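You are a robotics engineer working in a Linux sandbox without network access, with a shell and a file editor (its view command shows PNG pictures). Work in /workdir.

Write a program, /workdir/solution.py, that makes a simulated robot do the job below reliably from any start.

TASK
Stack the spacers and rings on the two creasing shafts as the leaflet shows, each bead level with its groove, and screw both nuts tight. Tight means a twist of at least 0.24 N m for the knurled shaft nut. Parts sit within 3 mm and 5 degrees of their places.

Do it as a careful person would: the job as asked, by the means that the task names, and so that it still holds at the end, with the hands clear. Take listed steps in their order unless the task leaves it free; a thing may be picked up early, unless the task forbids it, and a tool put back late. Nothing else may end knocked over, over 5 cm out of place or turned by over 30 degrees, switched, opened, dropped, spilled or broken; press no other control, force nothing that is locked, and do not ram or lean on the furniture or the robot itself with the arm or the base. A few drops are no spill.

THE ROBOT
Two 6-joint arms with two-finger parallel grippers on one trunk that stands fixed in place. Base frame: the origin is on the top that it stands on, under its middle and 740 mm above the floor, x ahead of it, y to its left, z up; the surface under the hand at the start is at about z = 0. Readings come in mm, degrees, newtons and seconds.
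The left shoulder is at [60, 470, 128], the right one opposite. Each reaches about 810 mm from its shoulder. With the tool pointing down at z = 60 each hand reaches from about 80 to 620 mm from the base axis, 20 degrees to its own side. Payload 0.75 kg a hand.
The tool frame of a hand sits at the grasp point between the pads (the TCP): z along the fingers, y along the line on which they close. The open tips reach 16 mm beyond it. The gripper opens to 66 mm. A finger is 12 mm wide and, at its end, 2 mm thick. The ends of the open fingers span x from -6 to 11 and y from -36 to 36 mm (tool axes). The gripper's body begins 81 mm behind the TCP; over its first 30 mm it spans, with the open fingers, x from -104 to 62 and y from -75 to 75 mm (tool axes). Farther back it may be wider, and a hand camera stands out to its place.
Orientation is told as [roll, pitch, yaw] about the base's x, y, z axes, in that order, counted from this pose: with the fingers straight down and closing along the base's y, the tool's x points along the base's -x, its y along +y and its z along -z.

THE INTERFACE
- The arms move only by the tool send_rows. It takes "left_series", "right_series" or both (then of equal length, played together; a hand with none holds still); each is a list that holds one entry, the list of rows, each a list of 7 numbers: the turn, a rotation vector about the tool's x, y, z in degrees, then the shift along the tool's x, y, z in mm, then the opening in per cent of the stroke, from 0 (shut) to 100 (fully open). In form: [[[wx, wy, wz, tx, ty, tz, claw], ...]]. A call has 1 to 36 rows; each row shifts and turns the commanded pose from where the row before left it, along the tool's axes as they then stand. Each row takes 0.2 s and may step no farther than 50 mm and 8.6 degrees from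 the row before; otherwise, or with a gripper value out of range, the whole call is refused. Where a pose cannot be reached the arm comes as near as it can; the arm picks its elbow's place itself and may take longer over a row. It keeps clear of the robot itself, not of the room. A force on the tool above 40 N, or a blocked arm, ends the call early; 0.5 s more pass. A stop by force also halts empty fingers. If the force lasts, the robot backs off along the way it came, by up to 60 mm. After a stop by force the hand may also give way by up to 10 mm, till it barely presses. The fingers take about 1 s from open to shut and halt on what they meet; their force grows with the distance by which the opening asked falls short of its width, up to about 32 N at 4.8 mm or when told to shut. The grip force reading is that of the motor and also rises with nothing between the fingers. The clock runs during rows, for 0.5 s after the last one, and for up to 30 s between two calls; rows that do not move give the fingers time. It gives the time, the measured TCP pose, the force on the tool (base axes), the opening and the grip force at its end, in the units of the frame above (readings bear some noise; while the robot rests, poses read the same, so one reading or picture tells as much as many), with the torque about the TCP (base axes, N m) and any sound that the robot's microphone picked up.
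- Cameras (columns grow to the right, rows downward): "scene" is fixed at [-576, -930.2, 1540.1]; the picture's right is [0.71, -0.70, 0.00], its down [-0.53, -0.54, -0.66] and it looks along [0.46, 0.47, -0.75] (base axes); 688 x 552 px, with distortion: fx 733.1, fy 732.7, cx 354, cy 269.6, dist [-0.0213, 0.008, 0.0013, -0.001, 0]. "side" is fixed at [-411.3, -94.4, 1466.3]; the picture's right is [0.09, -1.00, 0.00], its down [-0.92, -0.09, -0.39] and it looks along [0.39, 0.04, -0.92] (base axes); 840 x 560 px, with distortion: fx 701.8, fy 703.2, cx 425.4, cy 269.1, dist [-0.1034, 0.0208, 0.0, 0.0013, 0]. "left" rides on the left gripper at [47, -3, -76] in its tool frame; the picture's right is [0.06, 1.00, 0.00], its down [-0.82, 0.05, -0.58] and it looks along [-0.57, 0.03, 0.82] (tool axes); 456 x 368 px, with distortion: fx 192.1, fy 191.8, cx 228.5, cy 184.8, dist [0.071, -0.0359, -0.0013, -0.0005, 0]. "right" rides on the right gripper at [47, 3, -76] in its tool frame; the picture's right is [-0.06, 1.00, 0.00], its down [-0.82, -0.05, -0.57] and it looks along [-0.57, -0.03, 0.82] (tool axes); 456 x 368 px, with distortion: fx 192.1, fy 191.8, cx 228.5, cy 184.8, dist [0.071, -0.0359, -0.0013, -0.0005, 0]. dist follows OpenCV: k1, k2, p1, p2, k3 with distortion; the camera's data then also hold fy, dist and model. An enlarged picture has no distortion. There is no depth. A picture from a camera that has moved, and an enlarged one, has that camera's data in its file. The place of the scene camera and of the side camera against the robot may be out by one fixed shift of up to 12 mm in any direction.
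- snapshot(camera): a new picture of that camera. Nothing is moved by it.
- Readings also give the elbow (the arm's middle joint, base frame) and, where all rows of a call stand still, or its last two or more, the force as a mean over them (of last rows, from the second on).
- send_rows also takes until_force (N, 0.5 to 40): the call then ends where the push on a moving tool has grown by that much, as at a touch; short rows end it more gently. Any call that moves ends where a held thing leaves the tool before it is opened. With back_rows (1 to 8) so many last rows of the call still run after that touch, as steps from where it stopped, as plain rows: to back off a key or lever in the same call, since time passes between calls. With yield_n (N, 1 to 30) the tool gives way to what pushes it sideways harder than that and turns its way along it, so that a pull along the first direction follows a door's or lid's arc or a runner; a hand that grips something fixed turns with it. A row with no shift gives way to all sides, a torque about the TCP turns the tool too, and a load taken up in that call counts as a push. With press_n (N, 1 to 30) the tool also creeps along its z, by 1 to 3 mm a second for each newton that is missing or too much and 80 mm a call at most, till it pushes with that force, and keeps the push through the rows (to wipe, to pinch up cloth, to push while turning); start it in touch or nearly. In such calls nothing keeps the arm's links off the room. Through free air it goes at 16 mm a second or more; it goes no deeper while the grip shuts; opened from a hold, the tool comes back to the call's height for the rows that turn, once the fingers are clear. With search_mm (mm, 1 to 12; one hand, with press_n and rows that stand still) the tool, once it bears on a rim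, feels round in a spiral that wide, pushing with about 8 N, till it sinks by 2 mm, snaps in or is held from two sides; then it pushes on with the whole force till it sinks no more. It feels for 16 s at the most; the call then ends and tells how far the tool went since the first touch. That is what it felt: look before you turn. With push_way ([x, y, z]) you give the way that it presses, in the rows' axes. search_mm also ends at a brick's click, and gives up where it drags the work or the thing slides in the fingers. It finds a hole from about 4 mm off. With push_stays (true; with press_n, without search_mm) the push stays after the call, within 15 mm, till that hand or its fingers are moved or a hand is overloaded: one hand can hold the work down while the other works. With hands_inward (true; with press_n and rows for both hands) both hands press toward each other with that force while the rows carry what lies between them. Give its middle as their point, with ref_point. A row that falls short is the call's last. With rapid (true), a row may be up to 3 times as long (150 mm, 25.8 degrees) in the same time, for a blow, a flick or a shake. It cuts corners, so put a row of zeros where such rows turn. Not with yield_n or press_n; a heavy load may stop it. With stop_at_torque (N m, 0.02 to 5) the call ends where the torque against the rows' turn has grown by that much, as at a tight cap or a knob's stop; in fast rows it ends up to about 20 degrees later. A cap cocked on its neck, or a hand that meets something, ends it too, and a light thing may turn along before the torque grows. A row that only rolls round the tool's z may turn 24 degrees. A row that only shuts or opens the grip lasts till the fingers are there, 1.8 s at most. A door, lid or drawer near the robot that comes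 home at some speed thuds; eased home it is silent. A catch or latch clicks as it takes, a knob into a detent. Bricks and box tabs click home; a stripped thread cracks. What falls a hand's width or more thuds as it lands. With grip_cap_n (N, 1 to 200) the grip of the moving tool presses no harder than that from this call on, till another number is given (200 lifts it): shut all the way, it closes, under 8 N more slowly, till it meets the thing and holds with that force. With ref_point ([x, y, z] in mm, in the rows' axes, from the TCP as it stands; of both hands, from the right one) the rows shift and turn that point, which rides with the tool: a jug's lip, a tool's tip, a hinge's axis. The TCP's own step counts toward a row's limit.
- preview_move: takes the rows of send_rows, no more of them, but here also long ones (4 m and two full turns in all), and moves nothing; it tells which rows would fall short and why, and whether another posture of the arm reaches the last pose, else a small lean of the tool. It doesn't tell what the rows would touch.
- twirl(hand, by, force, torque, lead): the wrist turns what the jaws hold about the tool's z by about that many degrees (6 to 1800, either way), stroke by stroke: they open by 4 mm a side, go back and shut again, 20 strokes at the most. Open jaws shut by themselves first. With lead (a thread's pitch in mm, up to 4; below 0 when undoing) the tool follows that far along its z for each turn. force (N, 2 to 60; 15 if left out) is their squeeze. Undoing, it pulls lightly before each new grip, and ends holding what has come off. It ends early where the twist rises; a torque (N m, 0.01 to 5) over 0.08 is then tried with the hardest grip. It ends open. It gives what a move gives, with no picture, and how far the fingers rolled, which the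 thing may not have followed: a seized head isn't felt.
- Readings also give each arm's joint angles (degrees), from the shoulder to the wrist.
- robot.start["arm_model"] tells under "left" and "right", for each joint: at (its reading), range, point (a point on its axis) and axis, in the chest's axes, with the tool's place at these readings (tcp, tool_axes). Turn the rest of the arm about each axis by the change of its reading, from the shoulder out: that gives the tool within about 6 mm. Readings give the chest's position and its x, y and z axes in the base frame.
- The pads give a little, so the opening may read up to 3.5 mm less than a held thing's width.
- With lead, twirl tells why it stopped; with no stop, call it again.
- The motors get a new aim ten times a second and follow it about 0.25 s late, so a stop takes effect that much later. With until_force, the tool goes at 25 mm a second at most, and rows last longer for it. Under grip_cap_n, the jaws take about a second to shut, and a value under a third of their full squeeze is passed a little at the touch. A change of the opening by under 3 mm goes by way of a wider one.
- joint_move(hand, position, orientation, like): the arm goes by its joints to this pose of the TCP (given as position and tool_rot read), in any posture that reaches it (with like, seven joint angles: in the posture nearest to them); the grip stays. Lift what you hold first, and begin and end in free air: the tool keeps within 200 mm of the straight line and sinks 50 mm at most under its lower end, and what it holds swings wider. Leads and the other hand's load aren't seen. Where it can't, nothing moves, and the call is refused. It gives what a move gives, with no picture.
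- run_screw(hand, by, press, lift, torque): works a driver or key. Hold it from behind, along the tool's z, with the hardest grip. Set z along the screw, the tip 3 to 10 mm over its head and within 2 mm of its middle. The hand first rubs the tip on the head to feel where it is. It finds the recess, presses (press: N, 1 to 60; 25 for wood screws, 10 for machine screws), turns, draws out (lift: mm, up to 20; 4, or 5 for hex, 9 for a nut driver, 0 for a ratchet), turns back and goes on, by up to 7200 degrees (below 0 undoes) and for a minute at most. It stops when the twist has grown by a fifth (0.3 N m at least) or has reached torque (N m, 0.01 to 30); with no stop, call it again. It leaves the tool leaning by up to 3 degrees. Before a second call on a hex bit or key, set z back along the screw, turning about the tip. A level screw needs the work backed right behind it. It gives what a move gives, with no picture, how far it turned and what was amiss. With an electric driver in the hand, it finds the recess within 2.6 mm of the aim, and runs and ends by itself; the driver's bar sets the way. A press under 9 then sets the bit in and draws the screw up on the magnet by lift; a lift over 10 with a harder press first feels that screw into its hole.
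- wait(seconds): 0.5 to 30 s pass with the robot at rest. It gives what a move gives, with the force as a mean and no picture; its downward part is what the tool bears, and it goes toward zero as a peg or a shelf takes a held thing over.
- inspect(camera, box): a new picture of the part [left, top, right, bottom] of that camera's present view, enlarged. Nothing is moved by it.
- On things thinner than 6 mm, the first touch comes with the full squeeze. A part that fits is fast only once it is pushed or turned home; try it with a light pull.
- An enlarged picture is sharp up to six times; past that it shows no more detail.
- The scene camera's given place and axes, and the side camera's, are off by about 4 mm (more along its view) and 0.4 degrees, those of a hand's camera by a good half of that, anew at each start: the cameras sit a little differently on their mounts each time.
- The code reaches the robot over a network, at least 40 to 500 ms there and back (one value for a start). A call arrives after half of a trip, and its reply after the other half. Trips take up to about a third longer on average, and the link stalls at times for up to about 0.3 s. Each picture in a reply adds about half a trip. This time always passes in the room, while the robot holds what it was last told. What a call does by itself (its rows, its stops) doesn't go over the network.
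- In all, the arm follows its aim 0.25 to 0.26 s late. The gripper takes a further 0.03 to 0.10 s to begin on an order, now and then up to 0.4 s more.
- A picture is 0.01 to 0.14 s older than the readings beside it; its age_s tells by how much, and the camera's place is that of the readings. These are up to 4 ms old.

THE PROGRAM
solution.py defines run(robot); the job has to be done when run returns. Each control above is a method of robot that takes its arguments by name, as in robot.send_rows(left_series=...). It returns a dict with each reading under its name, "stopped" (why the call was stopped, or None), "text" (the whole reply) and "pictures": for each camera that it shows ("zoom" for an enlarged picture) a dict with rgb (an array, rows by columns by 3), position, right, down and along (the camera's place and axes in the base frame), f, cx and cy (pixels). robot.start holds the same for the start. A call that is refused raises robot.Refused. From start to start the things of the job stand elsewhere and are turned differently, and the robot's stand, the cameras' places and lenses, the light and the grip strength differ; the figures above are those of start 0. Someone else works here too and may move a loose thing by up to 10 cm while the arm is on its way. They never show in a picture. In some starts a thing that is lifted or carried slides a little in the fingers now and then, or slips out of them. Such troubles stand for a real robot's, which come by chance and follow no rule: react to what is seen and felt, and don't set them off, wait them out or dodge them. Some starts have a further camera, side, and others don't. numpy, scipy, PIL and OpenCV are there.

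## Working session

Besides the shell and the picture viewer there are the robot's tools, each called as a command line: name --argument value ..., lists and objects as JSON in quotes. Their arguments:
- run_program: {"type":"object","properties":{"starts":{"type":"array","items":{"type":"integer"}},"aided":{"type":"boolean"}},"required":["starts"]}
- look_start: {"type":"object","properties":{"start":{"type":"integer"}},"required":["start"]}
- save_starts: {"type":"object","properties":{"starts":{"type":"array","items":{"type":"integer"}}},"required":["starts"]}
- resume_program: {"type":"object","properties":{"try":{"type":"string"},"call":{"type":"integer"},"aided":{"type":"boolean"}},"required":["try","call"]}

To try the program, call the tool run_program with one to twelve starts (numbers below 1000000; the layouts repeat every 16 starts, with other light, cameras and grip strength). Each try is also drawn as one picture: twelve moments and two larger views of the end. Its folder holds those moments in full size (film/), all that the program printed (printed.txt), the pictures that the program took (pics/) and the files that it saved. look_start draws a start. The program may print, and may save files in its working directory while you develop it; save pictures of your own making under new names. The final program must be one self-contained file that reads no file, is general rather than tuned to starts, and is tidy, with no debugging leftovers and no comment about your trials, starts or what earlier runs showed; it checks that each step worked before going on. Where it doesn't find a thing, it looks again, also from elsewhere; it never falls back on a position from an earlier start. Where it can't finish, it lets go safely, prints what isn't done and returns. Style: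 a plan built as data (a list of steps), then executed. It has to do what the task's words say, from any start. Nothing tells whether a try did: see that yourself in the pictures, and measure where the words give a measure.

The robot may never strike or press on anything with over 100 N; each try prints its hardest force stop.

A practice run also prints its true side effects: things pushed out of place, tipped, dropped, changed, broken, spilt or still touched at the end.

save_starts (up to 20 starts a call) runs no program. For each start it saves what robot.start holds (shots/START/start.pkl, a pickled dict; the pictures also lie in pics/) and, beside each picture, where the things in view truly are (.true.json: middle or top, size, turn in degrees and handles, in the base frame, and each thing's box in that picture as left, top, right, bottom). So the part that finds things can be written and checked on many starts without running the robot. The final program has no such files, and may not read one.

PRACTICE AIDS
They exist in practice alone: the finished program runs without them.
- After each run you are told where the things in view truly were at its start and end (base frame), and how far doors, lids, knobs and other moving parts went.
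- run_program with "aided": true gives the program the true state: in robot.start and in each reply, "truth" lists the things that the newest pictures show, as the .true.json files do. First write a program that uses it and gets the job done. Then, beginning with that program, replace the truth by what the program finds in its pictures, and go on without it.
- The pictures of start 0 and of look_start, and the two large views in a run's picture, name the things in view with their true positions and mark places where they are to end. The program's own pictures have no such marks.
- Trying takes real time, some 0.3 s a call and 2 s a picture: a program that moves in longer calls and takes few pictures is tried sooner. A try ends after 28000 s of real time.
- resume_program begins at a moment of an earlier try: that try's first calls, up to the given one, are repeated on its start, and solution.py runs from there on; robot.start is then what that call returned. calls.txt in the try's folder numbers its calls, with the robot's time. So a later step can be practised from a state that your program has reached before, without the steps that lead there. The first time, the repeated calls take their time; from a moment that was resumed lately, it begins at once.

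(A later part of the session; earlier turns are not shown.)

```bash
cd /workdir; ls; cat build.sh; wc -l src/*.py
```

```text
__pycache__
build.sh
dev
exp
pics
runs
shots
solution.py
src
start0
#!/bin/bash
# usage: build.sh [main file]
cd /workdir; cat src/[a-y]_*.py ${1:-src/z_main.py} > solution.py; python3 -m py_compile solution.py && wc -l solution.py
   82 src/a_geom.py
  285 src/b_vision.py
  190 src/c_things.py
  268 src/d_arm.py
  208 src/e_room.py
  204 src/f_job.py
  292 src/g_fit.py
   49 src/z_main.py
 1578 total
```

```bash
cd /workdir; cat src/a_geom.py src/c_things.py src/d_arm.py
```

```text
import time

import cv2
import numpy as np
from scipy import ndimage, optimize

# ---------------------------------------------------------------- rigid motions

UP = np.array([0.0, 0.0, 1.0])
DOWNWARD = np.diag([-1.0, 1.0, -1.0])


def unit(v):
    return v / np.linalg.norm(v, axis=-1, keepdims=True)


def turn(vector):
    """Rotation matrix of a rotation vector in degrees."""
    return cv2.Rodrigues(np.radians(np.asarray(vector, float)))[0]


def turn_of(matrix):
    """Rotation vector, in degrees, of a rotation matrix."""
    return np.degrees(cv2.Rodrigues(np.ascontiguousarray(matrix))[0].ravel())


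def squared_up(axes):
    u, _, vt = np.linalg.svd(axes)
    return u @ vt


def frame(place=(0, 0, 0), axes=None):
    pose = np.eye(4)
    pose[:3, 3] = place
    if axes is not None:
        pose[:3, :3] = axes
    return pose


def spot(place, heading=0.0):
    """An upright pose, turned to a heading in degrees."""
    return frame(place, turn([0, 0, heading]))


def raised(pose, by):
    return frame(by * UP) @ pose


def nudge(step):
    """Pose of a step given as three turns in degrees and three shifts."""
    return frame(step[3:], turn(step[:3]))


def step_of(pose):
    return np.r_[turn_of(pose[:3, :3]), pose[:3, 3]]


def inverse(pose):
    return frame(-pose[:3, :3].T @ pose[:3, 3], pose[:3, :3].T)


def carry(pose, points):
    return np.asarray(points, float) @ pose[:3, :3].T + pose[:3, 3]


def from_angles(roll, pitch, yaw):
    return turn([0, 0, yaw]) @ turn([0, pitch, 0]) @ turn([roll, 0, 0]) @ DOWNWARD


def swing(a, b):
    """The shortest rotation that takes direction a to direction b."""
    axis = np.cross(a, b)
    size = np.linalg.norm(axis)
    if size < 1e-9:
        return np.eye(3)
    return turn(axis / size * np.degrees(np.arctan2(size, a @ b)))


def angle_between(a, b):
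    return float(np.degrees(np.arccos(np.clip(unit(a) @ unit(b), -1, 1))))


# ---------------------------------------------------------------- the things and how to find them

class Kind:
    """A sort of part: sizes in mm, and its colour as two opponents against a neutral grey."""

    def __init__(self, height, radius, face, bore, tint):
        self.height, self.radius, self.face, self.bore = height, radius, face, bore
        self.tint = np.array(tint, float)
        self.shape = Shape()
        self.add_to(self.shape, (0, 0), 0, 48)

    def add_to(self, shape, xy, foot, count):
        top = foot + self.height
        shape.circle(xy, top, self.face, count)
        shape.circle(xy, top, self.bore, count * 2 // 3)
        shape.circle(xy, foot, self.face, count, 0.3)
        shape.tube(xy, foot, top, self.face, self.bore, flank=self.height // 6)


KINDS = {
    "red spacer": Kind(10, 17.0, 16.8, 10.3, (1.17, 0.51)),
    "blue spacer": Kind(14, 17.0, 16.8, 10.3, (-0.39, -0.53)),
    "green spacer": Kind(20, 17.0, 16.8, 10.3, (-0.69, 0.11)),
    "orange spacer": Kind(24, 17.0, 16.8, 10.3, (0.63, 0.82)),
    "purple spacer": Kind(34, 17.0, 16.8, 10.3, (0.39, -0.38)),
    "silver spacer": Kind(42, 17.0, 16.8, 10.3, (0.0, 0.0)),
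    "brass bead ring": Kind(14, 26.5, 24.8, 10.3, (0.31, 0.86)),
    "black groove ring": Kind(22, 25.0, 24.8, 10.3, (-0.02, -0.07)),
    "knurled nut": Kind(15, 18.0, 17.6, 6.2, (0.0, 0.0)),
}
NUT = "knurled nut"
BENCH_TINT = np.array([0.21, 0.27])

SHAFTS = {"bead": np.array([0.0, 55.1]), "groove": np.array([0.0, -55.1])}
COLLAR_TOP, SHOULDER, TIP = 39.7, 146.0, 168.7
THREAD, PITCH = 158.0, 1.5   # a loose nut slides over the tip until its foot is at THREAD
PLATE, BLOCK = (35.7, 117.8, 7.6), (31.2, 87.8, 26.2)
BOARD = np.array([[0, 210, 2], [0, -210, 2], [148, -210, 259], [148, 210, 259]], float)


def fixture_shape(stacks):
    """The bolted plate with its two shafts, and the parts (name, level of foot) in stacks on them."""
    shape = Shape()
    for (x, y, z), weight in ((PLATE, 1.0), (BLOCK, 0.5)):
        shape.rectangle((x, y), z, 6, weight)
        shape.boxes.append(((-x, -y, -5), (x, y, z)))
    for xy in ((20, 103), (-20, 103), (20, -103), (-20, -103)):
        shape.circle(xy, 9.1, 7.05, 12)
    for shaft, xy in SHAFTS.items():
        shape.circle(xy, 39.4, 18.9, 28)
        shape.tube(xy, 20, 39.4, 18.9)
        level = COLLAR_TOP
        for name, foot in stacks.get(shaft, ()):
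            KINDS[name].add_to(shape, xy, foot, 24)
            level = foot + KINDS[name].height
        shape.tube(xy, 20, 141, 9.7)
        shape.tube(xy, 141, SHOULDER, 8.0)
        shape.tube(xy, SHOULDER, TIP, 5.0)
        if level < 134:
            shape.flanks.append((xy, level, 140, 9.73, int((140 - level) / 7)))
        shape.tube(xy, SHOULDER, 166, 5.8, flank=4)
        shape.circle(xy, TIP, 5.05, 20, 1.5)
    return shape


def leaflet_shape():
    shape = Shape()
    for a, b in zip(BOARD, np.roll(BOARD, 1, 0)):
        shape.line(a, b, 30)
    return shape


def grid(xs, ys, z=0.0):
    x, y = np.meshgrid(xs, ys, indexing="ij")
    return np.stack([x, y, np.full(x.shape, float(z))], -1)


def neutral_shades(view):
    """The picture's shades, with the colour cast taken out by way of the brown bench top."""
    colour = shades(view.rgb)
    pixels = view.project(grid(np.arange(-40, 400, 12), np.arange(-440, 441, 12))).reshape(-1, 2)
    pixels = pixels[view.shows(pixels)]
    if len(pixels) > 20:
        seen = sample(colour, pixels[None])[0]
        brown = seen[np.linalg.norm(seen[:, 1:] - BENCH_TINT, axis=1) < 0.25]
        if len(brown) > 10:
            colour = colour - np.r_[np.median(brown[:, 0]), np.median(brown[:, 1:], 0) - BENCH_TINT]
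    return colour.astype(np.float32)


def likeness(kind, colour, rgb):
    """How well each pixel's colour fits the kind, from 0 to 1. Glare washes a colour out."""
    tint = colour[..., 1:]
    size = np.linalg.norm(kind.tint)
    glare = np.clip((rgb.max(-1) - 225.0) / 25, 0, 1)
    share = np.clip(tint @ kind.tint / max(size, 0.2) ** 2, 0.55 * (1 - glare), 1.5)
    miss = np.linalg.norm(tint - share[..., None] * kind.tint, axis=-1) / (0.13 + 0.07 * size + 0.1 * glare)
    fits = np.exp(-0.5 * miss ** 4)
    if kind is KINDS["black groove ring"]:
        fits *= 1 - glare
    return fits.astype(np.float32)


def find_on_bench(view, shape, mask, inside, outside, xs, ys, yaws):
    """Finds an upright thing by where the mask covers its inside points and not the outside ones."""
    places = grid(xs, ys).reshape(-1, 1, 3)
    mask = cv2.GaussianBlur(mask.astype(np.float32), (0, 0), 1.0)
    guesses = []
    for yaw in yaws:
        axes = turn([0, 0, yaw])
        cover = [sample(mask, view.project(places + points @ axes.T)).mean(1) for points in (inside, outside)]
        match = cover[0] - cover[1]
        guesses.append((match.max(), frame(places[match.argmax(), 0], axes)))
    fits = []
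    for _, guess in sorted(guesses, key=lambda entry: -entry[0])[:3]:
        for pose in likely_poses(view, shape, [guess], 8, keep=2):
            fits.append(fit_shape([view], shape, pose, (0.4, 0.4, 10, 30, 30, 8), guess, (8, 6, 4, 3, 2, 2)))
    return max(fits, key=lambda fit: fit.score, default=None)


def find_fixture(view):
    green = neutral_shades(view)[..., 1] < -0.1
    inside = grid((-26, 0, 26), np.linspace(-108, 108, 11), 12).reshape(-1, 3)
    outside = np.vstack([grid((-52, 52), np.linspace(-108, 108, 7), 12).reshape(-1, 3),
                         grid((-26, 0, 26), (-134, 134), 12).reshape(-1, 3)])
    return find_on_bench(view, fixture_shape({}), green, inside, outside,
                         np.arange(70, 330, 5), np.arange(-160, 161, 5), np.arange(-40, 41, 4))


def find_leaflet(view):
    colour = neutral_shades(view)
    white = (colour[..., 0] > 0.3) & (colour[..., 1] < 0.15)
    middle = BOARD.mean(0)
    rim = leaflet_shape().points[::2] - middle
    return find_on_bench(view, leaflet_shape(), white, middle + 0.93 * rim, middle + 1.07 * rim,
                         np.arange(250, 480, 8), np.arange(-260, 261, 8), np.arange(-24, 25, 3))


def face_likeness(view, kind, pose, fits):
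    """Mean colour likeness over the part's top face."""
    face = Shape()
    for share in (0.3, 0.7):
        face.circle((0, 0), kind.height, kind.bore + share * (kind.face - kind.bore), 24)
    pixels = view.project(carry(pose, face.points))
    pixels = pixels[view.shows(pixels)]
    return float(sample(fits, pixels[None]).mean()) if len(pixels) >= 28 else 0.0


class Part:
    def __init__(self, name, pose, score):
        self.name, self.kind, self.pose, self.score = name, KINDS[name], pose, score
        self.reach, self.top = self.kind.radius, self.kind.height

    @property
    def place(self):
        return self.pose[:3, 3]


def find_parts(view, middle, half, doubt=(0.4, 0.4, 0.1, 9, 9, 2)):
    """The parts that lie flat on the bench within half of middle, the surest first."""
    colour, cell = neutral_shades(view), 1.5
    xs, ys = (np.arange(m - h - 30, m + h + 30, cell) for m, h in zip(middle, half))
    spread = np.hypot(*np.mgrid[-24:25, -24:25]) * cell
    found = []
    for name, kind in KINDS.items():
        fits = likeness(kind, colour, view.rgb) * (view.hidden == 0)
        face = (spread > kind.bore) & (spread < kind.face)
        around = (spread > kind.radius + 2) & (spread < kind.radius + 9)
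        kernel = (face / face.sum() - 0.7 * around / around.sum()).astype(np.float32)
        match = sum(share * cv2.filter2D(sample(fits, view.project(grid(xs, ys, z))), -1, kernel)
                    for z, share in ((kind.height, 0.6), (0, 0.4)))
        peaks = np.argwhere((match == ndimage.maximum_filter(match, 21)) & (match > 0.28))
        for i, j in sorted(peaks, key=lambda peak: -match[tuple(peak)])[:6]:
            guess = frame((xs[i], ys[j], 0))
            per_mm = view.f / np.linalg.norm(guess[:3, 3] - view.place)
            reaches = np.clip(np.array([3, 2, 1.2, 1.2]) * per_mm, 1.5, 6)
            tries = [fit_shape([view], kind.shape, pose, doubt, guess, reaches)
                     for pose in likely_poses(view, kind.shape, [guess], 7 * per_mm + 2, 2, 1.0 + (per_mm > 1.2))]
            for fit in tries:
                found.append(Part(name, fit.pose, fit.score * face_likeness(view, kind, fit.pose, fits)))
    parts = []
    for part in sorted(found, key=lambda part: -part.score):
        top = view.project(part.place + part.kind.height * UP)
        width = 22 * view.f / np.linalg.norm(part.place - view.place)
        if part.score > 0.35 and all(np.linalg.norm(top - view.project(other.place + other.kind.height * UP)) > width
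                                     for other in parts):
            parts.append(part)
    return parts


# ---------------------------------------------------------------- the arms

JOINTS = [0, 1, 3, 4, 5, 6]
PLAY = np.array([0.27, 1.1, 0.36, 0.27, 0.3, 0.14])   # how far each joint's aim can turn while friction holds it
SAG = np.array([0.0, -0.7, -0.4, 0.0, 0.0, 0.0])
LIKELY_ERRORS = np.array([2, 1.5, 1.5, 4, 4, 6, 9, 9, 3])
STROKE, WRIST = 66.0, 200.0
TOUCH = 12.0   # an upward force reading that friction alone does not reach
LEAN_BACK = -16.5   # with the upper arm leant back no farther, the elbow stays over the arm's base and off any wall


class Trouble(Exception):
    """A step did not work out."""


class Chain:
    """An arm's joints as the robot describes them."""

    def __init__(self, model, chest):
        self.at = np.array(model["at"])[JOINTS]
        self.range = np.array(model["range"])[JOINTS]
        self.points = np.array(model["point"])[JOINTS] + chest
        self.axes = unit(np.array(model["axis"])[JOINTS])
        self.home = frame(np.array(model["tcp"]) + chest, squared_up(np.array(model["tool_axes"]).T))
        self.shoulder = self.points[1]

    def links(self, q):
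        """The tool's pose, and each joint's point and axis."""
        pose, points, axes = np.eye(4), [], []
        for point, axis, angle in zip(self.points, self.axes, q - self.at):
            points.append(carry(pose, point))
            axes.append(pose[:3, :3] @ axis)
            rotation = turn(axis * angle)
            pose = pose @ frame(point - rotation @ point, rotation)
        return pose @ self.home, np.array(points), np.array(axes)

    def tool(self, q):
        return self.links(q)[0]

    def solve(self, pose, q):
        """The joint angles near q that bring the tool to the pose, or as near as they can."""
        q = np.array(q, float)
        for _ in range(25):
            now, points, axes = self.links(q)
            miss = np.r_[turn_of(pose[:3, :3] @ now[:3, :3].T), pose[:3, 3] - now[:3, 3]]
            rates = np.vstack([axes.T, np.radians(np.cross(axes, now[:3, 3] - points)).T])
            step = np.linalg.solve(rates.T @ rates + 1e-4 * np.eye(6), rates.T @ miss)
            size = np.abs(step).max()
            q += step * min(1.0, 20 / max(size, 1e-9))
            if size < 2e-3:
                break
        return q


def finger_edges(width):
    shape = Shape()
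    for k in (1, -1):
        near, far = (8.53, k * width / 2, 15.25), (-0.93, k * width / 2, 15.25)
        shape.line(near, far, 10, 2.0)
        shape.line(far, (-10.4, k * width / 2, -40), 30)
        shape.line((8.53, k * (width / 2 + 2.5), 15.25), (16.3, k * (width / 2 + 9.4), -15), 20)
    return shape


def finger_hull(width, k):
    corners = [(9, 0, 16), (9, 3, 16), (-1.5, 0, 16), (-1.5, 3, 16), (16.5, 0, -15), (16.5, 10, -15),
               (20, 0, -45), (-17, 0, -75), (20, 45, -45), (-17, 45, -75), (20, 70, -45)]
    return np.array([(x, k * (width / 2 + y), z) for x, y, z in corners])


class Arm:
    """One arm. Its poses are true ones: readings corrected by what its camera has shown."""

    def __init__(self, robot, name):
        self.robot, self.name = robot, name
        self.chain = Chain(robot.start["arm_model"][name], np.array(robot.start["chest position"]))
        self.side = np.sign(self.chain.shoulder[1])
        self.lens = Lens(robot.start["pictures"][name])
        self.mount = inverse(self.reading_in(robot.start)) @ camera_pose(robot.start["pictures"][name])
        self.opening, self.load, self.held, self.lean = STROKE, None, np.eye(4), 0
        self.forget()
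        self.read(robot.start)
        self.aim = self.q + SAG

    def forget(self):
        """Drop all corrections of the readings."""
        self.offsets, self.shift, self.sightings = np.zeros(6), np.zeros(3), []
        self.remount, self.touchup = np.eye(4), np.eye(4)

    def reading_in(self, reply):
        return frame(reply[self.name + "_position"], from_angles(*reply[self.name + "_tool_rot"]))

    def read(self, reply):
        self.reading = self.reading_in(reply)
        self.q = self.chain.solve(self.reading, np.array(reply[self.name + "_joint angles"])[JOINTS])
        self.width = reply[self.name + "_gripper_width"]
        self.force = np.array(reply[self.name + "_force"])
        self.twist = -np.array(reply[self.name + "_ft_torque"]) @ self.reading[:3, 2]

    def pose_at(self, q):
        return self.touchup @ frame(self.shift) @ self.chain.tool(q + self.offsets)

    @property
    def pose(self):
        return self.pose_at(self.q)

    @property
    def foot(self):
        """The middle of the load's underside."""
        return (self.pose @ self.held)[:3, 3]

    def holds(self, kind):
        return 2 * kind.face - 6 < self.width < 2 * kind.radius + 3

    def carrying(self, place, heading):
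        """The hand's pose that sets the foot of its load upright at the place."""
        return spot(place, heading) @ inverse(self.held)

    def joints_for(self, pose, near=None):
        near = self.q if near is None else near
        return self.chain.solve(frame(-self.shift) @ inverse(self.touchup) @ pose, near + self.offsets) - self.offsets

    def tucked(self, pose, near):
        """Joint angles for the pose, with the tool leant inward about its point where the elbow needs that."""
        q = self.joints_for(pose, near)
        across = np.cross(UP, unit((pose[:3, 3] - self.chain.shoulder) * (1, 1, 0)))
        for _ in range(10):
            if q[1] > LEAN_BACK - 0.1:
                break
            pose = frame(pose[:3, 3], turn(min(1.3 * (LEAN_BACK - q[1]), 9) * across) @ pose[:3, :3])
            q = self.joints_for(pose, q)
        return q

    def posture_for(self, pose, exactly=False):
        """The joint angles, elbow up, that reach the pose well within their ranges, or None."""
        out = pose[:3, 3] - WRIST * pose[:3, 2] - self.chain.shoulder
        heading = np.degrees(np.arctan2(out[1], out[0]))
        roll = (np.degrees(np.arctan2(-pose[0, 1], pose[1, 1])) - heading + 180) % 360 - 180
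        q = self.tucked(pose, np.array([-self.side * heading, 0, 100, 0, 75, self.side * roll]))
        miss = np.abs(step_of(inverse(self.pose_at(q)) @ pose))
        reached = miss[0 if exactly else 3:].max() < 0.3 and q[1] > LEAN_BACK - 1
        inside = np.all((q > self.chain.range[:, 0] + 6) & (q < self.chain.range[:, 1] - 6))
        return q if reached and inside and q[2] > 28 and q[4] > 18 else None

    def heading_to(self, place):
        out = place - self.chain.shoulder
        return np.degrees(np.arctan2(out[1], out[0]))

    def learn(self, sighting):
        """Fit the joints' offsets and the base's shift to all sightings of the fixture so far."""
        self.sightings.append(sighting)

        def misses(errors):
            return np.concatenate([errors / LIKELY_ERRORS] + [
                weight @ step_of(fixture @ frame(errors[6:]) @ self.chain.tool(q + errors[:6]) @ seen)
                for q, fixture, seen, weight in self.sightings])

        errors = optimize.least_squares(misses, np.r_[self.offsets, self.shift], loss="soft_l1", f_scale=2,
                                        x_scale=LIKELY_ERRORS, xtol=1e-3, ftol=1e-3).x
        self.offsets, self.shift, self.touchup = errors[:6], errors[6:], np.eye(4)

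    def find_mount(self):
        """Find from the open fingers how the camera truly sits on the hand; tells whether it worked."""
        view = self.look()
        view.hidden[:] = 0
        fit = fit_shape([view], finger_edges(self.width), self.pose, (0.25, 0.25, 0.25, 2, 2, 2), None,
                        (12, 8, 5, 3, 2, 2))
        if fit.score > 0.6:
            self.remount = inverse(fit.pose) @ self.pose @ self.remount
        return fit.score > 0.6

    def follow(self, path):
        """Lead the joints along the path, each aimed ahead by its sag and friction."""
        before = last = self.q
        lead, aims = self.aim - self.q - SAG, [self.aim]
        for q in path:
            lead = np.clip(lead + 3 * (q - last), -PLAY / 2, PLAY / 2)
            aims.append(q + SAG + lead)
            last = q
        poses = [self.chain.tool(q) for q in aims]
        steps = [step_of(inverse(a) @ b) for a, b in zip(poses, poses[1:])]
        for first in range(0, len(steps), 35):
            self.move(steps[first:first + 35])
        slid = (np.abs(self.q - before) > 0.08) & (np.abs(lead) > 0.499 * PLAY)
        self.aim = self.q + SAG + np.where(slid, lead, np.clip(aims[-1] - self.q - SAG, -PLAY / 2, PLAY / 2))

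    def send(self, steps, **options):
        """Send steps as rows; gives why the call was stopped, if it was."""
        rows = [[round(float(value), 4) for value in (*step, 100 * self.opening / STROKE)] for step in steps]
        reply = self.robot.send_rows(**{self.name + "_series": [rows]}, **options)
        self.read(reply)
        if reply["stopped"] or "press_n" in options:
            self.aim = self.q + SAG
        return reply["stopped"]

    def move(self, steps):
        stopped = self.send(steps)
        if stopped:
            raise Trouble(stopped)

    def swing_path(self, start, goal):
        """Joint angles from start to goal, easing in and out, in steps that a row can take."""
        poses = [self.chain.tool(q) for q in np.linspace(start, goal, 9)]
        steps = np.array([step_of(inverse(a) @ b) for a, b in zip(poses, poses[1:])])
        rows = 8 * max(np.linalg.norm(steps[:, :3], axis=1).max() / 7, np.linalg.norm(steps[:, 3:], axis=1).max() / 36)
        return [start + share * (goal - start) for share in eased(rows)]

    def swing_to(self, goal):
        self.follow(self.swing_path(self.q, goal))

    def slide(self, pose, pace=20.0):
        """Move the tool straight to the pose, at most pace mm a row."""
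        start, path = self.pose, [self.q]
        spin, way = turn_of(start[:3, :3].T @ pose[:3, :3]), pose[:3, 3] - start[:3, 3]
        for share in eased(max(np.linalg.norm(way) / pace, np.linalg.norm(spin) / 6)):
            between = frame(start[:3, 3] + share * way, start[:3, :3] @ turn(share * spin))
            path.append(self.tucked(between, path[-1]))
        self.follow(path[1:])

    @property
    def presses(self):
        return self.force[2] > TOUCH

    def settle(self, pose, within=0.9, tries=6):
        """Creep up on the pose until the readings agree with it, or the hand bears on something."""
        pose = self.pose_at(self.tucked(pose, self.q))
        for _ in range(tries):
            miss = step_of(inverse(self.pose) @ pose)
            if self.presses or max(np.linalg.norm(miss[3:]), np.linalg.norm(miss[:3])) < within:
                return
            self.slide(pose, 8)

    def roll(self, by, pace, forward=0.0, **options):
        """Turn the hand clockwise about its own axis, pace degrees a row; gives why it stopped, if it did."""
        count = max(1, int(np.ceil(abs(by) / pace)))
        step = np.array([0, 0, by, 0, 0, forward], float)
        stopped = self.send([step / count] * count, **options)
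        if not stopped:
            self.aim = self.chain.solve(self.chain.tool(self.aim) @ nudge(step), self.q)
        return stopped

    def feel_for_hole(self, way):
        """Press the load lightly this way and let the robot feel round for the hole."""
        self.send([np.zeros(6)] * 3, press_n=6, search_mm=4, push_way=(way @ self.pose[:3, :3]).round(3).tolist())

    def set_opening(self, width):
        self.opening = float(np.clip(width, 0, STROKE))
        self.send([np.zeros(6)])

    def look(self, points=None):
        """A picture from the hand, narrowed to the given points, with the fingers left out."""
        pose = self.pose
        local = None if points is None else carry(inverse(pose @ self.remount @ self.mount), points)
        picture = self.robot.inspect(camera=self.name, box=self.lens.box(local))["pictures"]["zoom"]
        view = View(picture, pose @ self.remount @ inverse(self.reading) @ camera_pose(picture))
        for k in (1, -1):
            view.hide(carry(pose, finger_hull(self.width, k)), 1.0)
        return view


def eased(rows):
    """Shares of a way that takes this many rows at full pace, with a soft start and end."""
    if rows <= 0.5:
        return np.ones(1)
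    pace = np.r_[0.4, np.ones(int(np.ceil(rows)) - 1), 0.5, 0.15]
    return np.cumsum(pace) / pace.sum()
```

```bash
cd /workdir; cat src/e_room.py src/f_job.py
```

```text
# ---------------------------------------------------------------- what stands where, and how to reach it

def box_points(*spans):
    sides = [np.linspace(low, high, int((high - low) / 13) + 2) for low, high in spans]
    points = np.stack(np.meshgrid(*sides), -1).reshape(-1, 3)
    return points[np.any((points == points.min(0)) | (points == points.max(0)), 1)]


HAND_BODY = np.vstack([box_points((-18, 25), (-76, 76), (-100, -78)),      # rail
                       box_points((38, 63), (-11, 11), (-97, -74)),        # camera
                       box_points((-42, 18), (-21, 21), (-136, -90)),      # motor
                       box_points((-112, -42), (-23, 23), (-138, -97)),    # bracket
                       box_points((-31, 31), (-31, 31), (-232, -140))])    # wrist
FINGER_TIP = np.array([3.7, 0.0, 15.25])
MAST = np.array([[0.0, 0.0, 100.0], [-160.0, 0.0, 565.0]])
WALLS = np.array([455.0, 620.0])   # ahead and to the left of the fixture, which is bolted to the bench
NEIGHBOUR = (-575.0, 270.0)        # where the other job's things begin to the right of it, and how high they are
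CRUISE = TIP + 24   # nothing of the hand or its load is lower than this on the way across


def finger_points(width):
    points = []
    for z in (15.5, 8, 0, -10, -20, -32, -44, -56, -68):
        back, front, thick = (np.interp(-z, (-15.5, 45, 56), span)
                              for span in ((-2, -21, -24), (9.5, 29, 31), (3, 27, 27)))
        points += [(x, k * (width / 2 + y), z) for x in np.linspace(back, front, 2 + int((front - back) / 13))
                   for y in (0, thick) for k in (1, -1)]
    return np.array(points)


def grip_on(name, lean):
    """The hand's pose, in the frame of a part's foot, when it holds the part with this forward lean."""
    height = KINDS[name].height
    tips = max(3.0, height - 20.0)
    depth = (height - tips) / 2
    level = tips + depth * np.cos(np.radians(lean)) + 5 * abs(np.sin(np.radians(lean)))
    return frame(level * UP, turn([0, -lean, 0]) @ DOWNWARD) @ frame(depth * UP - FINGER_TIP)


def opening_for(name):
    return min(STROKE, 2 * KINDS[name].radius + 16)


def outside(excess):
    """Signed distance from a solid, given by how far a point exceeds it along each of its axes."""
    return np.linalg.norm(np.maximum(excess, 0), axis=-1) + np.minimum(excess.max(-1), 0)


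class Room:
    """The fixture, the leaflet, the robot's own standing parts and the loose parts, as last seen."""

    def __init__(self, arms):
        self.arms = arms
        self.fixture, self.leaflet = None, None
        self.stacks = {shaft: [] for shaft in SHAFTS}
        self.parts = []

    def on_shaft(self, shaft, level):
        return carry(self.fixture, (*SHAFTS[shaft], level))

    def stack_top(self, shaft):
        return max((foot + KINDS[name].height for name, foot in self.stacks[shaft]), default=COLLAR_TOP)

    def seat(self, name, shaft):
        """The level at which such a part comes to rest when it is let go on the shaft."""
        return THREAD if name == NUT else self.stack_top(shaft)

    def robot_posts(self):
        """Upright cylinders (x, y, radius, top) that stand for the mast's foot and the arms' bases."""
        x, y, _ = np.mean([arm.shift for arm in self.arms], 0)
        posts = [(x, y, 49, 48), (x, y, 33, 105)]
        for arm in self.arms:
            x, y, _ = arm.chain.shoulder + arm.shift
            posts += [(x, y, 104, 12), (x, y, 76, 82), (x, y, 58, 160), (x - 145, y, 75, 75)]
        return posts

    def gaps(self, points, without=None, through=None):
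        """Each point's distance from all that stands on the bench, but for one part and one shaft's stack."""
        posts = self.robot_posts()
        posts += [(*part.place[:2], part.reach, part.top) for part in self.parts if part is not without]
        for shaft in SHAFTS:
            x, y, _ = self.on_shaft(shaft, 0)
            posts += [(x, y, 6, TIP), (x, y, 10, SHOULDER), (x, y, 19, COLLAR_TOP)]
            if shaft != through:
                posts.append((x, y, 26.5 if len(self.stacks[shaft]) > 1 else 19, self.stack_top(shaft)))
        posts = np.array(posts, np.float32)
        each = points[..., None, :].astype(np.float32)
        wide = np.hypot(each[..., 0] - posts[:, 0], each[..., 1] - posts[:, 1]) - posts[:, 2]
        high = each[..., 2] - posts[:, 3]
        gaps = [(np.hypot(np.maximum(wide, 0), np.maximum(high, 0)) + np.minimum(np.maximum(wide, high), 0)).min(-1)]
        local = carry(inverse(self.fixture), points)
        gaps += [outside(np.abs(local) - PLATE), outside(np.abs(local) - BLOCK), (WALLS - local[..., :2]).min(-1),
                 np.maximum(local[..., 1] - NEIGHBOUR[0], local[..., 2] - NEIGHBOUR[1])]
        pole = MAST[1] - MAST[0]
        off = points - MAST[0] - (*posts[0, :2], 0)
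        gaps.append(np.linalg.norm(off - np.clip(off @ pole / (pole @ pole), 0, 1)[..., None] * pole, axis=-1) - 18)
        if self.leaflet is not None:
            x, y, z = np.moveaxis(carry(inverse(self.leaflet), points), -1, 0)
            gaps.append(outside(np.stack([0.5 * z - 0.866 * x, np.abs(y) - 210, 0.5 * x + 0.866 * z - 300], -1)) - 6)
        return np.min(gaps, 0)

    def hand_gaps(self, poses, width, **but):
        """The hand's least distance from anything, for each of the poses."""
        points = np.vstack([HAND_BODY, finger_points(width)])
        placed = np.array([carry(pose, points) for pose in poses])
        return np.minimum(self.gaps(placed, **but).min(1), placed[:, :len(HAND_BODY), 2].min(1))

    def body_gaps(self, poses):
        """The same for the hand without its fingers."""
        return self.gaps(np.array([carry(pose, HAND_BODY) for pose in poses])).min(1)

    def is_free_bench(self, place):
        """Whether a loose part could lie at the place."""
        x, y, _ = np.abs(carry(inverse(self.fixture), place))
        return (x > PLATE[0] + 8 or y > PLATE[1] + 8) and all(
            np.hypot(place[0] - x, place[1] - y) > radius + 6 for x, y, radius, _ in self.robot_posts())

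    def open_places(self, near):
        """Places on the bench with room to put a part down and take it up again, the handiest first."""
        places = grid(np.arange(40, 340, 30), np.arange(-330, 331, 30)).reshape(-1, 3)
        gaps = self.gaps(places + 12 * UP)
        costs = np.linalg.norm(places - near * (1, 1, 0), axis=1) - 5 * np.minimum(gaps, 80)
        return [places[i] for i in np.argsort(costs) if gaps[i] > 42]

    def path_gap(self, arm, path, width, **but):
        """The least distance of hand and forearm from anything, along a path of joint angles."""
        forearm = []
        for q in path:
            points = arm.chain.links(q + arm.offsets)[1] + arm.shift
            forearm += list(np.linspace(points[4], points[2], 9))
        return min(self.hand_gaps([arm.pose_at(q) for q in path], width, **but).min(),
                   self.gaps(np.array(forearm)).min() - 38)

    def conceal(self, view):
        """Leave out of a view the things that are known to be no loose parts."""
        for x, y, radius, top in self.robot_posts():
            view.hide(drum((x, y, 0), radius - 3, top), 0)
        if self.leaflet is not None:
            view.hide(carry(self.leaflet, BOARD), 0)
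        for shaft in SHAFTS:
            view.hide(drum(self.on_shaft(shaft, 25), 22, self.stack_top(shaft) - 25), 0)
            view.hide(drum(self.on_shaft(shaft, 25), 9, TIP - 25), 0)


def drum(foot, radius, height):
    a = np.arange(16) * np.pi / 8
    ring = np.c_[np.cos(a), np.sin(a), 0 * a] * radius + foot
    return np.vstack([ring, ring + height * UP])


DETOURS = np.array([(0, -12, 0, 0, 12, 0), (0, -25, 15, 0, 10, 0), (0, -35, 30, 0, 5, 0), (0, 0, -15, 0, 15, 0)], float)
LOWEST = np.array([-180, LEAN_BACK, 25, -180, -180, -180])
LEANS = (0, 12, -12, 24, -24, 34)
YAWS = np.arange(-150, 151, 15)


def approaches(room, arm, name, lean, place, lift, easy_yaw, **but):
    """Ways (cost, heading) for the hand to come down with this lean on a part at the place, cheapest first."""
    headings = arm.heading_to(place) + YAWS
    poses = np.array([spot(place, heading) @ grip_on(name, lean) for heading in headings])
    wrists = poses[:, :3, 3] - WRIST * poses[:, :3, 2] - arm.chain.shoulder
    stretch = np.maximum(np.linalg.norm(wrists, axis=1), np.linalg.norm(wrists + lift * UP, axis=1))
    within = np.flatnonzero(stretch < 584)
    if not len(within):
        return []
    gaps = room.hand_gaps(poses[within], opening_for(name), **but)
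    costs = (np.maximum(20 - gaps, 0) ** 2 / 40 + np.maximum(stretch[within] - 540, 0) ** 2 / 400
             + (YAWS[within] / easy_yaw) ** 2)
    return sorted((cost, heading) for cost, gap, heading in zip(costs, gaps, headings[within]) if gap > 2.5)


def descent_is_free(room, arm, name, pose, lift, **but):
    path = [arm.posture_for(raised(pose, height), height == 0) for height in np.linspace(0, lift, 4)]
    return all(q is not None for q in path) and room.path_gap(arm, path, opening_for(name), **but) > 2.5


def best_approach(room, arm, name, lean, place, easy_yaw, **but):
    """The cheapest (cost, heading) that the arm can truly follow down from cruising height, or None."""
    lift = CRUISE - place[2]
    for cost, heading in approaches(room, arm, name, lean, place, lift, easy_yaw, **but)[:8]:
        if descent_is_free(room, arm, name, spot(place, heading) @ grip_on(name, lean), lift, **but):
            return cost, heading
    return None


class Transfer:
    """Which arm takes a part, with what lean, and the hand's headings at the bench and at the goal."""

    def __init__(self, cost, arm, lean, pick_heading, put_heading):
        self.cost, self.arm, self.lean = cost, arm, lean
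        self.pick_heading, self.put_heading = pick_heading, put_heading


def plan_transfer(room, part, goal, through=None):
    """The easiest way to take the part to the goal in one grip, or None."""
    best = None
    for lean in LEANS:
        for arm in room.arms:
            cost = (lean / 20) ** 2
            if best is not None and cost >= best.cost:
                continue
            put = best_approach(room, arm, part.name, lean, goal, 40, without=part, through=through)
            pick = put and best_approach(room, arm, part.name, lean, part.place * (1, 1, 0), 110, without=part)
            if pick and (best is None or cost + pick[0] + put[0] < best.cost):
                best = Transfer(cost + pick[0] + put[0], arm, lean, pick[1], put[1])
    return best


# ---------------------------------------------------------------- looking about

BENCH_MIDDLE, BENCH_HALF = np.array([180.0, 0.0]), np.array([290.0, 510.0])
SEARCH_PLACES = np.array([(x, side * y, 0) for x, y in ((210, 160), (30, 150), (380, 130), (300, 380), (-40, 280), (90, 0))
                          for side in (1, -1)], float)
CALIBRATION_LOOKS = ((75, 0, 0, 50), (60, 25, 0, 40), (55, 60, 0, 30), (55, -20, 0, 30),
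                     (55, -60, 0, 30), (130, 0, 20, 25), (50, 0, 20, 25), (90, 0, 0, 20))
SIDESTEPS = ((0, 0), (45, 25), (-25, -30), (70, -15))


class Overlook:
    """A fixed camera, set right by where it shows the fixture."""

    def __init__(self, robot, name):
        self.robot, self.name = robot, name
        self.lens, self.pose = Lens(robot.start["pictures"][name]), camera_pose(robot.start["pictures"][name])
        self.anchor = np.eye(4)

    def look(self, points):
        box = self.lens.box(carry(inverse(self.anchor @ self.pose), points))
        picture = self.robot.inspect(camera=self.name, box=box)["pictures"]["zoom"]
        return View(picture, self.anchor @ camera_pose(picture))


def patch(middle, half, top=45.0):
    return np.array([(middle[0] + i * half[0], middle[1] + j * half[1], z)
                     for i in (-1, 1) for j in (-1, 1) for z in (0, top)])


def apart(parts):
    """The surest of the parts, leaving out those that would overlap a surer one."""
    kept = []
    for part in sorted(parts, key=lambda part: -part.score):
        if all(np.linalg.norm((part.place - other.place)[:2]) > part.kind.face + other.kind.face - 4 for other in kept):
            kept.append(part)
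    return kept


class Worker:
    """Moves the arms about the room and keeps the picture of the room up to date."""

    def __init__(self, robot):
        self.arms = [Arm(robot, name) for name in ("left", "right")]
        self.cameras = [Overlook(robot, name) for name in robot.start["pictures"] if name not in ("left", "right")]
        self.room = Room(self.arms)
        self.setbacks = 0

    def nearest_arm(self, place):
        return min(self.arms, key=lambda arm: np.linalg.norm(place - arm.chain.shoulder))

    def rest_pose(self, arm):
        return frame(arm.chain.shoulder + (285, 0, 190), DOWNWARD)

    def rise(self, arm):
        low = carry(arm.pose, FINGER_TIP)[2]
        if arm.load:
            low = min(low, arm.foot[2])
        if low < CRUISE - 7:
            arm.slide(raised(arm.pose, CRUISE + 3 - low), 25)

    def cross(self, arm, pose):
        """Go up to cruising height and over to a pose up there, with the other arm out of the way."""
        for other in self.arms:
            if other is not arm:
                self.park(other)
        self.swing_over(arm, pose)

    def swing_over(self, arm, pose):
        goal = arm.posture_for(pose)
        if goal is None:
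            raise Trouble("the pose is out of reach")
        self.rise(arm)
        middle = (arm.q + goal) / 2
        routes = [[goal]] + [[np.maximum(middle + bend, LOWEST), goal] for bend in DETOURS]
        gaps = []
        for route in routes:
            path = np.vstack([np.linspace(a, b, 9)[1:] for a, b in zip([arm.q] + route, route)])
            gaps.append(self.room.path_gap(arm, path[:-1], STROKE) if self.room.fixture is not None else np.inf)
            if gaps[-1] > 15:
                break
        if max(gaps) < 0:
            raise Trouble("there is no free way across")
        for q in routes[int(np.argmax(gaps))]:
            arm.swing_to(q)

    def park(self, arm):
        if np.linalg.norm(arm.pose[:3, 3] - self.rest_pose(arm)[:3, 3]) > 40:
            self.swing_over(arm, self.rest_pose(arm))

    def take_vantage(self, arm, place, short=60.0, yaw=0.0, lean=0.0, above=20.0):
        """Bring the hand's camera to where it has the place in view: somewhere else after each setback."""
        back, spin = SIDESTEPS[self.setbacks % len(SIDESTEPS)]
        out = (place - arm.chain.shoulder) * (1, 1, 0)
        for retreat in (0, 30, 60, 100, 140):
            reach = np.clip(np.linalg.norm(out) - short - back - retreat, 205, 470 + 3 * lean)
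            where = arm.chain.shoulder * (1, 1, 0) + reach * unit(out) + (CRUISE + above) * UP
            pose = spot(where, arm.heading_to(place) + yaw + spin) @ frame(axes=turn([0, -lean, 0]) @ DOWNWARD)
            q = arm.posture_for(pose)
            if q is not None and (self.room.fixture is None or self.room.path_gap(arm, [q], STROKE) > 15):
                return self.cross(arm, pose)
        raise Trouble("there is no room to look from")

    def lookouts(self):
        """The fixed cameras, and then, for as long as more are asked for, the hands held high."""
        yield self.cameras
        for arm in self.arms:
            self.take_vantage(arm, np.r_[BENCH_MIDDLE, 0], 130, 0, 0, 130)
            yield [arm]

    def find_standing_things(self):
        """Find the fixture and the leaflet, and set the fixed cameras right by the fixture."""
        for arm in self.arms:
            self.park(arm)
        fixture, leaflets = None, []
        for cameras in self.lookouts():
            seen = []
            for camera in cameras:
                view = camera.look(patch((260, 0), (280, 330), 150))
                fit = find_fixture(view)
                if fit and fit.score > 0.4:
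                    near = camera.look(carry(fit.pose, patch((0, 0), (50, 130), TIP)))
                    fit = best_fit(near, fixture_shape({}), fit.pose, (0.4, 0.4, 3, 10, 10, 6), 6)
                seen.append((camera, fit if fit and fit.score > 0.4 else None, find_leaflet(view)))
            for camera, fit, leaflet in sorted(seen, key=lambda entry: -entry[1].score if entry[1] else 0):
                if fit and fixture is None:
                    fixture = spot(fit.pose[:3, 3] * (1, 1, 0), np.degrees(np.arctan2(fit.pose[1, 0], fit.pose[0, 0])))
                anchor = fixture @ inverse(fit.pose) if fit else np.eye(4)
                if camera in self.cameras:
                    camera.anchor = anchor
                if leaflet and leaflet.score > 0.3:
                    leaflets.append((leaflet.score, anchor @ leaflet.pose))
            if fixture is not None and leaflets:
                self.room.fixture, self.room.leaflet = fixture, max(leaflets, key=lambda entry: entry[0])[1]
                return
        raise Trouble("the fixture or the leaflet is not in sight")

    def sight_fixture(self, arm):
        """Look at the fixture from the hand and correct the arm by it; tells whether it was seen."""
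        fixture, shape = self.room.fixture, fixture_shape(self.room.stacks)
        view = arm.look(carry(fixture, patch((0, 0), (45, 128), TIP + 6)))
        if arm.load:
            kind = KINDS[arm.load]
            view.hide(carry(arm.pose @ arm.held, drum((0, 0, -1), kind.radius + 1, kind.height + 2)))
        hand = carry(inverse(fixture), view.place)
        if arm.sightings:
            doubt, slack, variants = spread_about(hand, 1.5, 4), (30 if len(arm.sightings) < 4 else 7), ()
        else:
            doubt, slack = spread_about(hand, 6, 20), 65
            variants = [frame(view.place + lift * UP) @ spot((0, 0, 0), spin) @ frame(-view.place) @ fixture
                        for spin in np.arange(-14, 15, 3.5) for lift in (-12, 2, 16)]
        fit = best_fit(view, shape, fixture, doubt, slack, variants)
        if fit.score < 0.42 or fit.count < 60:
            return False
        fit = fit_shape([view], shape, fit.pose, spread_about(hand, 5, 20), None, (2, 2))
        noise = np.linalg.inv(fit.sureness + 1e-3 * np.eye(6)) + spread_about(hand, 0.2, 0.5)
        seen = inverse(arm.pose) @ fit.pose
        arm.learn((arm.q.copy(), inverse(fixture), seen, np.linalg.cholesky(np.linalg.inv(noise)).T))
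        tip = (*SHAFTS[min(SHAFTS, key=lambda shaft: np.linalg.norm(SHAFTS[shaft] - hand[:2]))], TIP)
        arm.touchup = frame(carry(fixture, tip) - carry(arm.pose @ seen, tip))
        return True

    def calibrate(self, name):
        """Learn how the arm and its camera truly stand, from a few looks at the fixture."""
        arm = next(arm for arm in self.arms if arm.name == name)
        arm.forget()
        arm.set_opening(STROKE)
        mounted = arm.find_mount()
        for look in CALIBRATION_LOOKS:
            self.take_vantage(arm, self.room.fixture[:3, 3], *look)
            mounted = mounted or arm.find_mount()
            if mounted:
                self.sight_fixture(arm)
        if len(arm.sightings) < 5:
            raise Trouble(f"the {name} hand's camera does not show the fixture well")

    def parts_in(self, view, middle, half, doubt):
        self.room.conceal(view)
        return [part for part in find_parts(view, middle, half, doubt) if self.room.is_free_bench(part.place)]

    def survey(self):
        """Look for loose parts all over the bench with the fixed cameras."""
        for arm in self.arms:
            self.park(arm)
        found = []
        half = BENCH_HALF / (1, 3)
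        for camera in self.cameras:
            for share in (-2, 0, 2):
                middle = BENCH_MIDDLE + share * half * (0, 1)
                found += self.parts_in(camera.look(patch(middle, half + 20)), middle, half, (0.4, 0.4, 0.1, 9, 9, 2))
        self.room.parts = apart(found + self.room.parts)

    def look_over(self, arm, place):
        """Look down from the hand on the bench round the place; brings the parts there up to date and gives them."""
        self.take_vantage(arm, place)
        view = arm.look(patch(place, (125, 125)))
        found = self.parts_in(view, place[:2], (130, 130), (0.7, 0.7, 0.1, 9, 9, 2))
        unseen = [part for part in self.room.parts if np.abs(part.place - place).max() > 130
                  or not view.shows(view.project(drum(part.place, 20, part.top))).all()]
        for part in found:
            part.score += 1
        self.room.parts = apart(found + unseen)
        return [part for part in found if part in self.room.parts]
```

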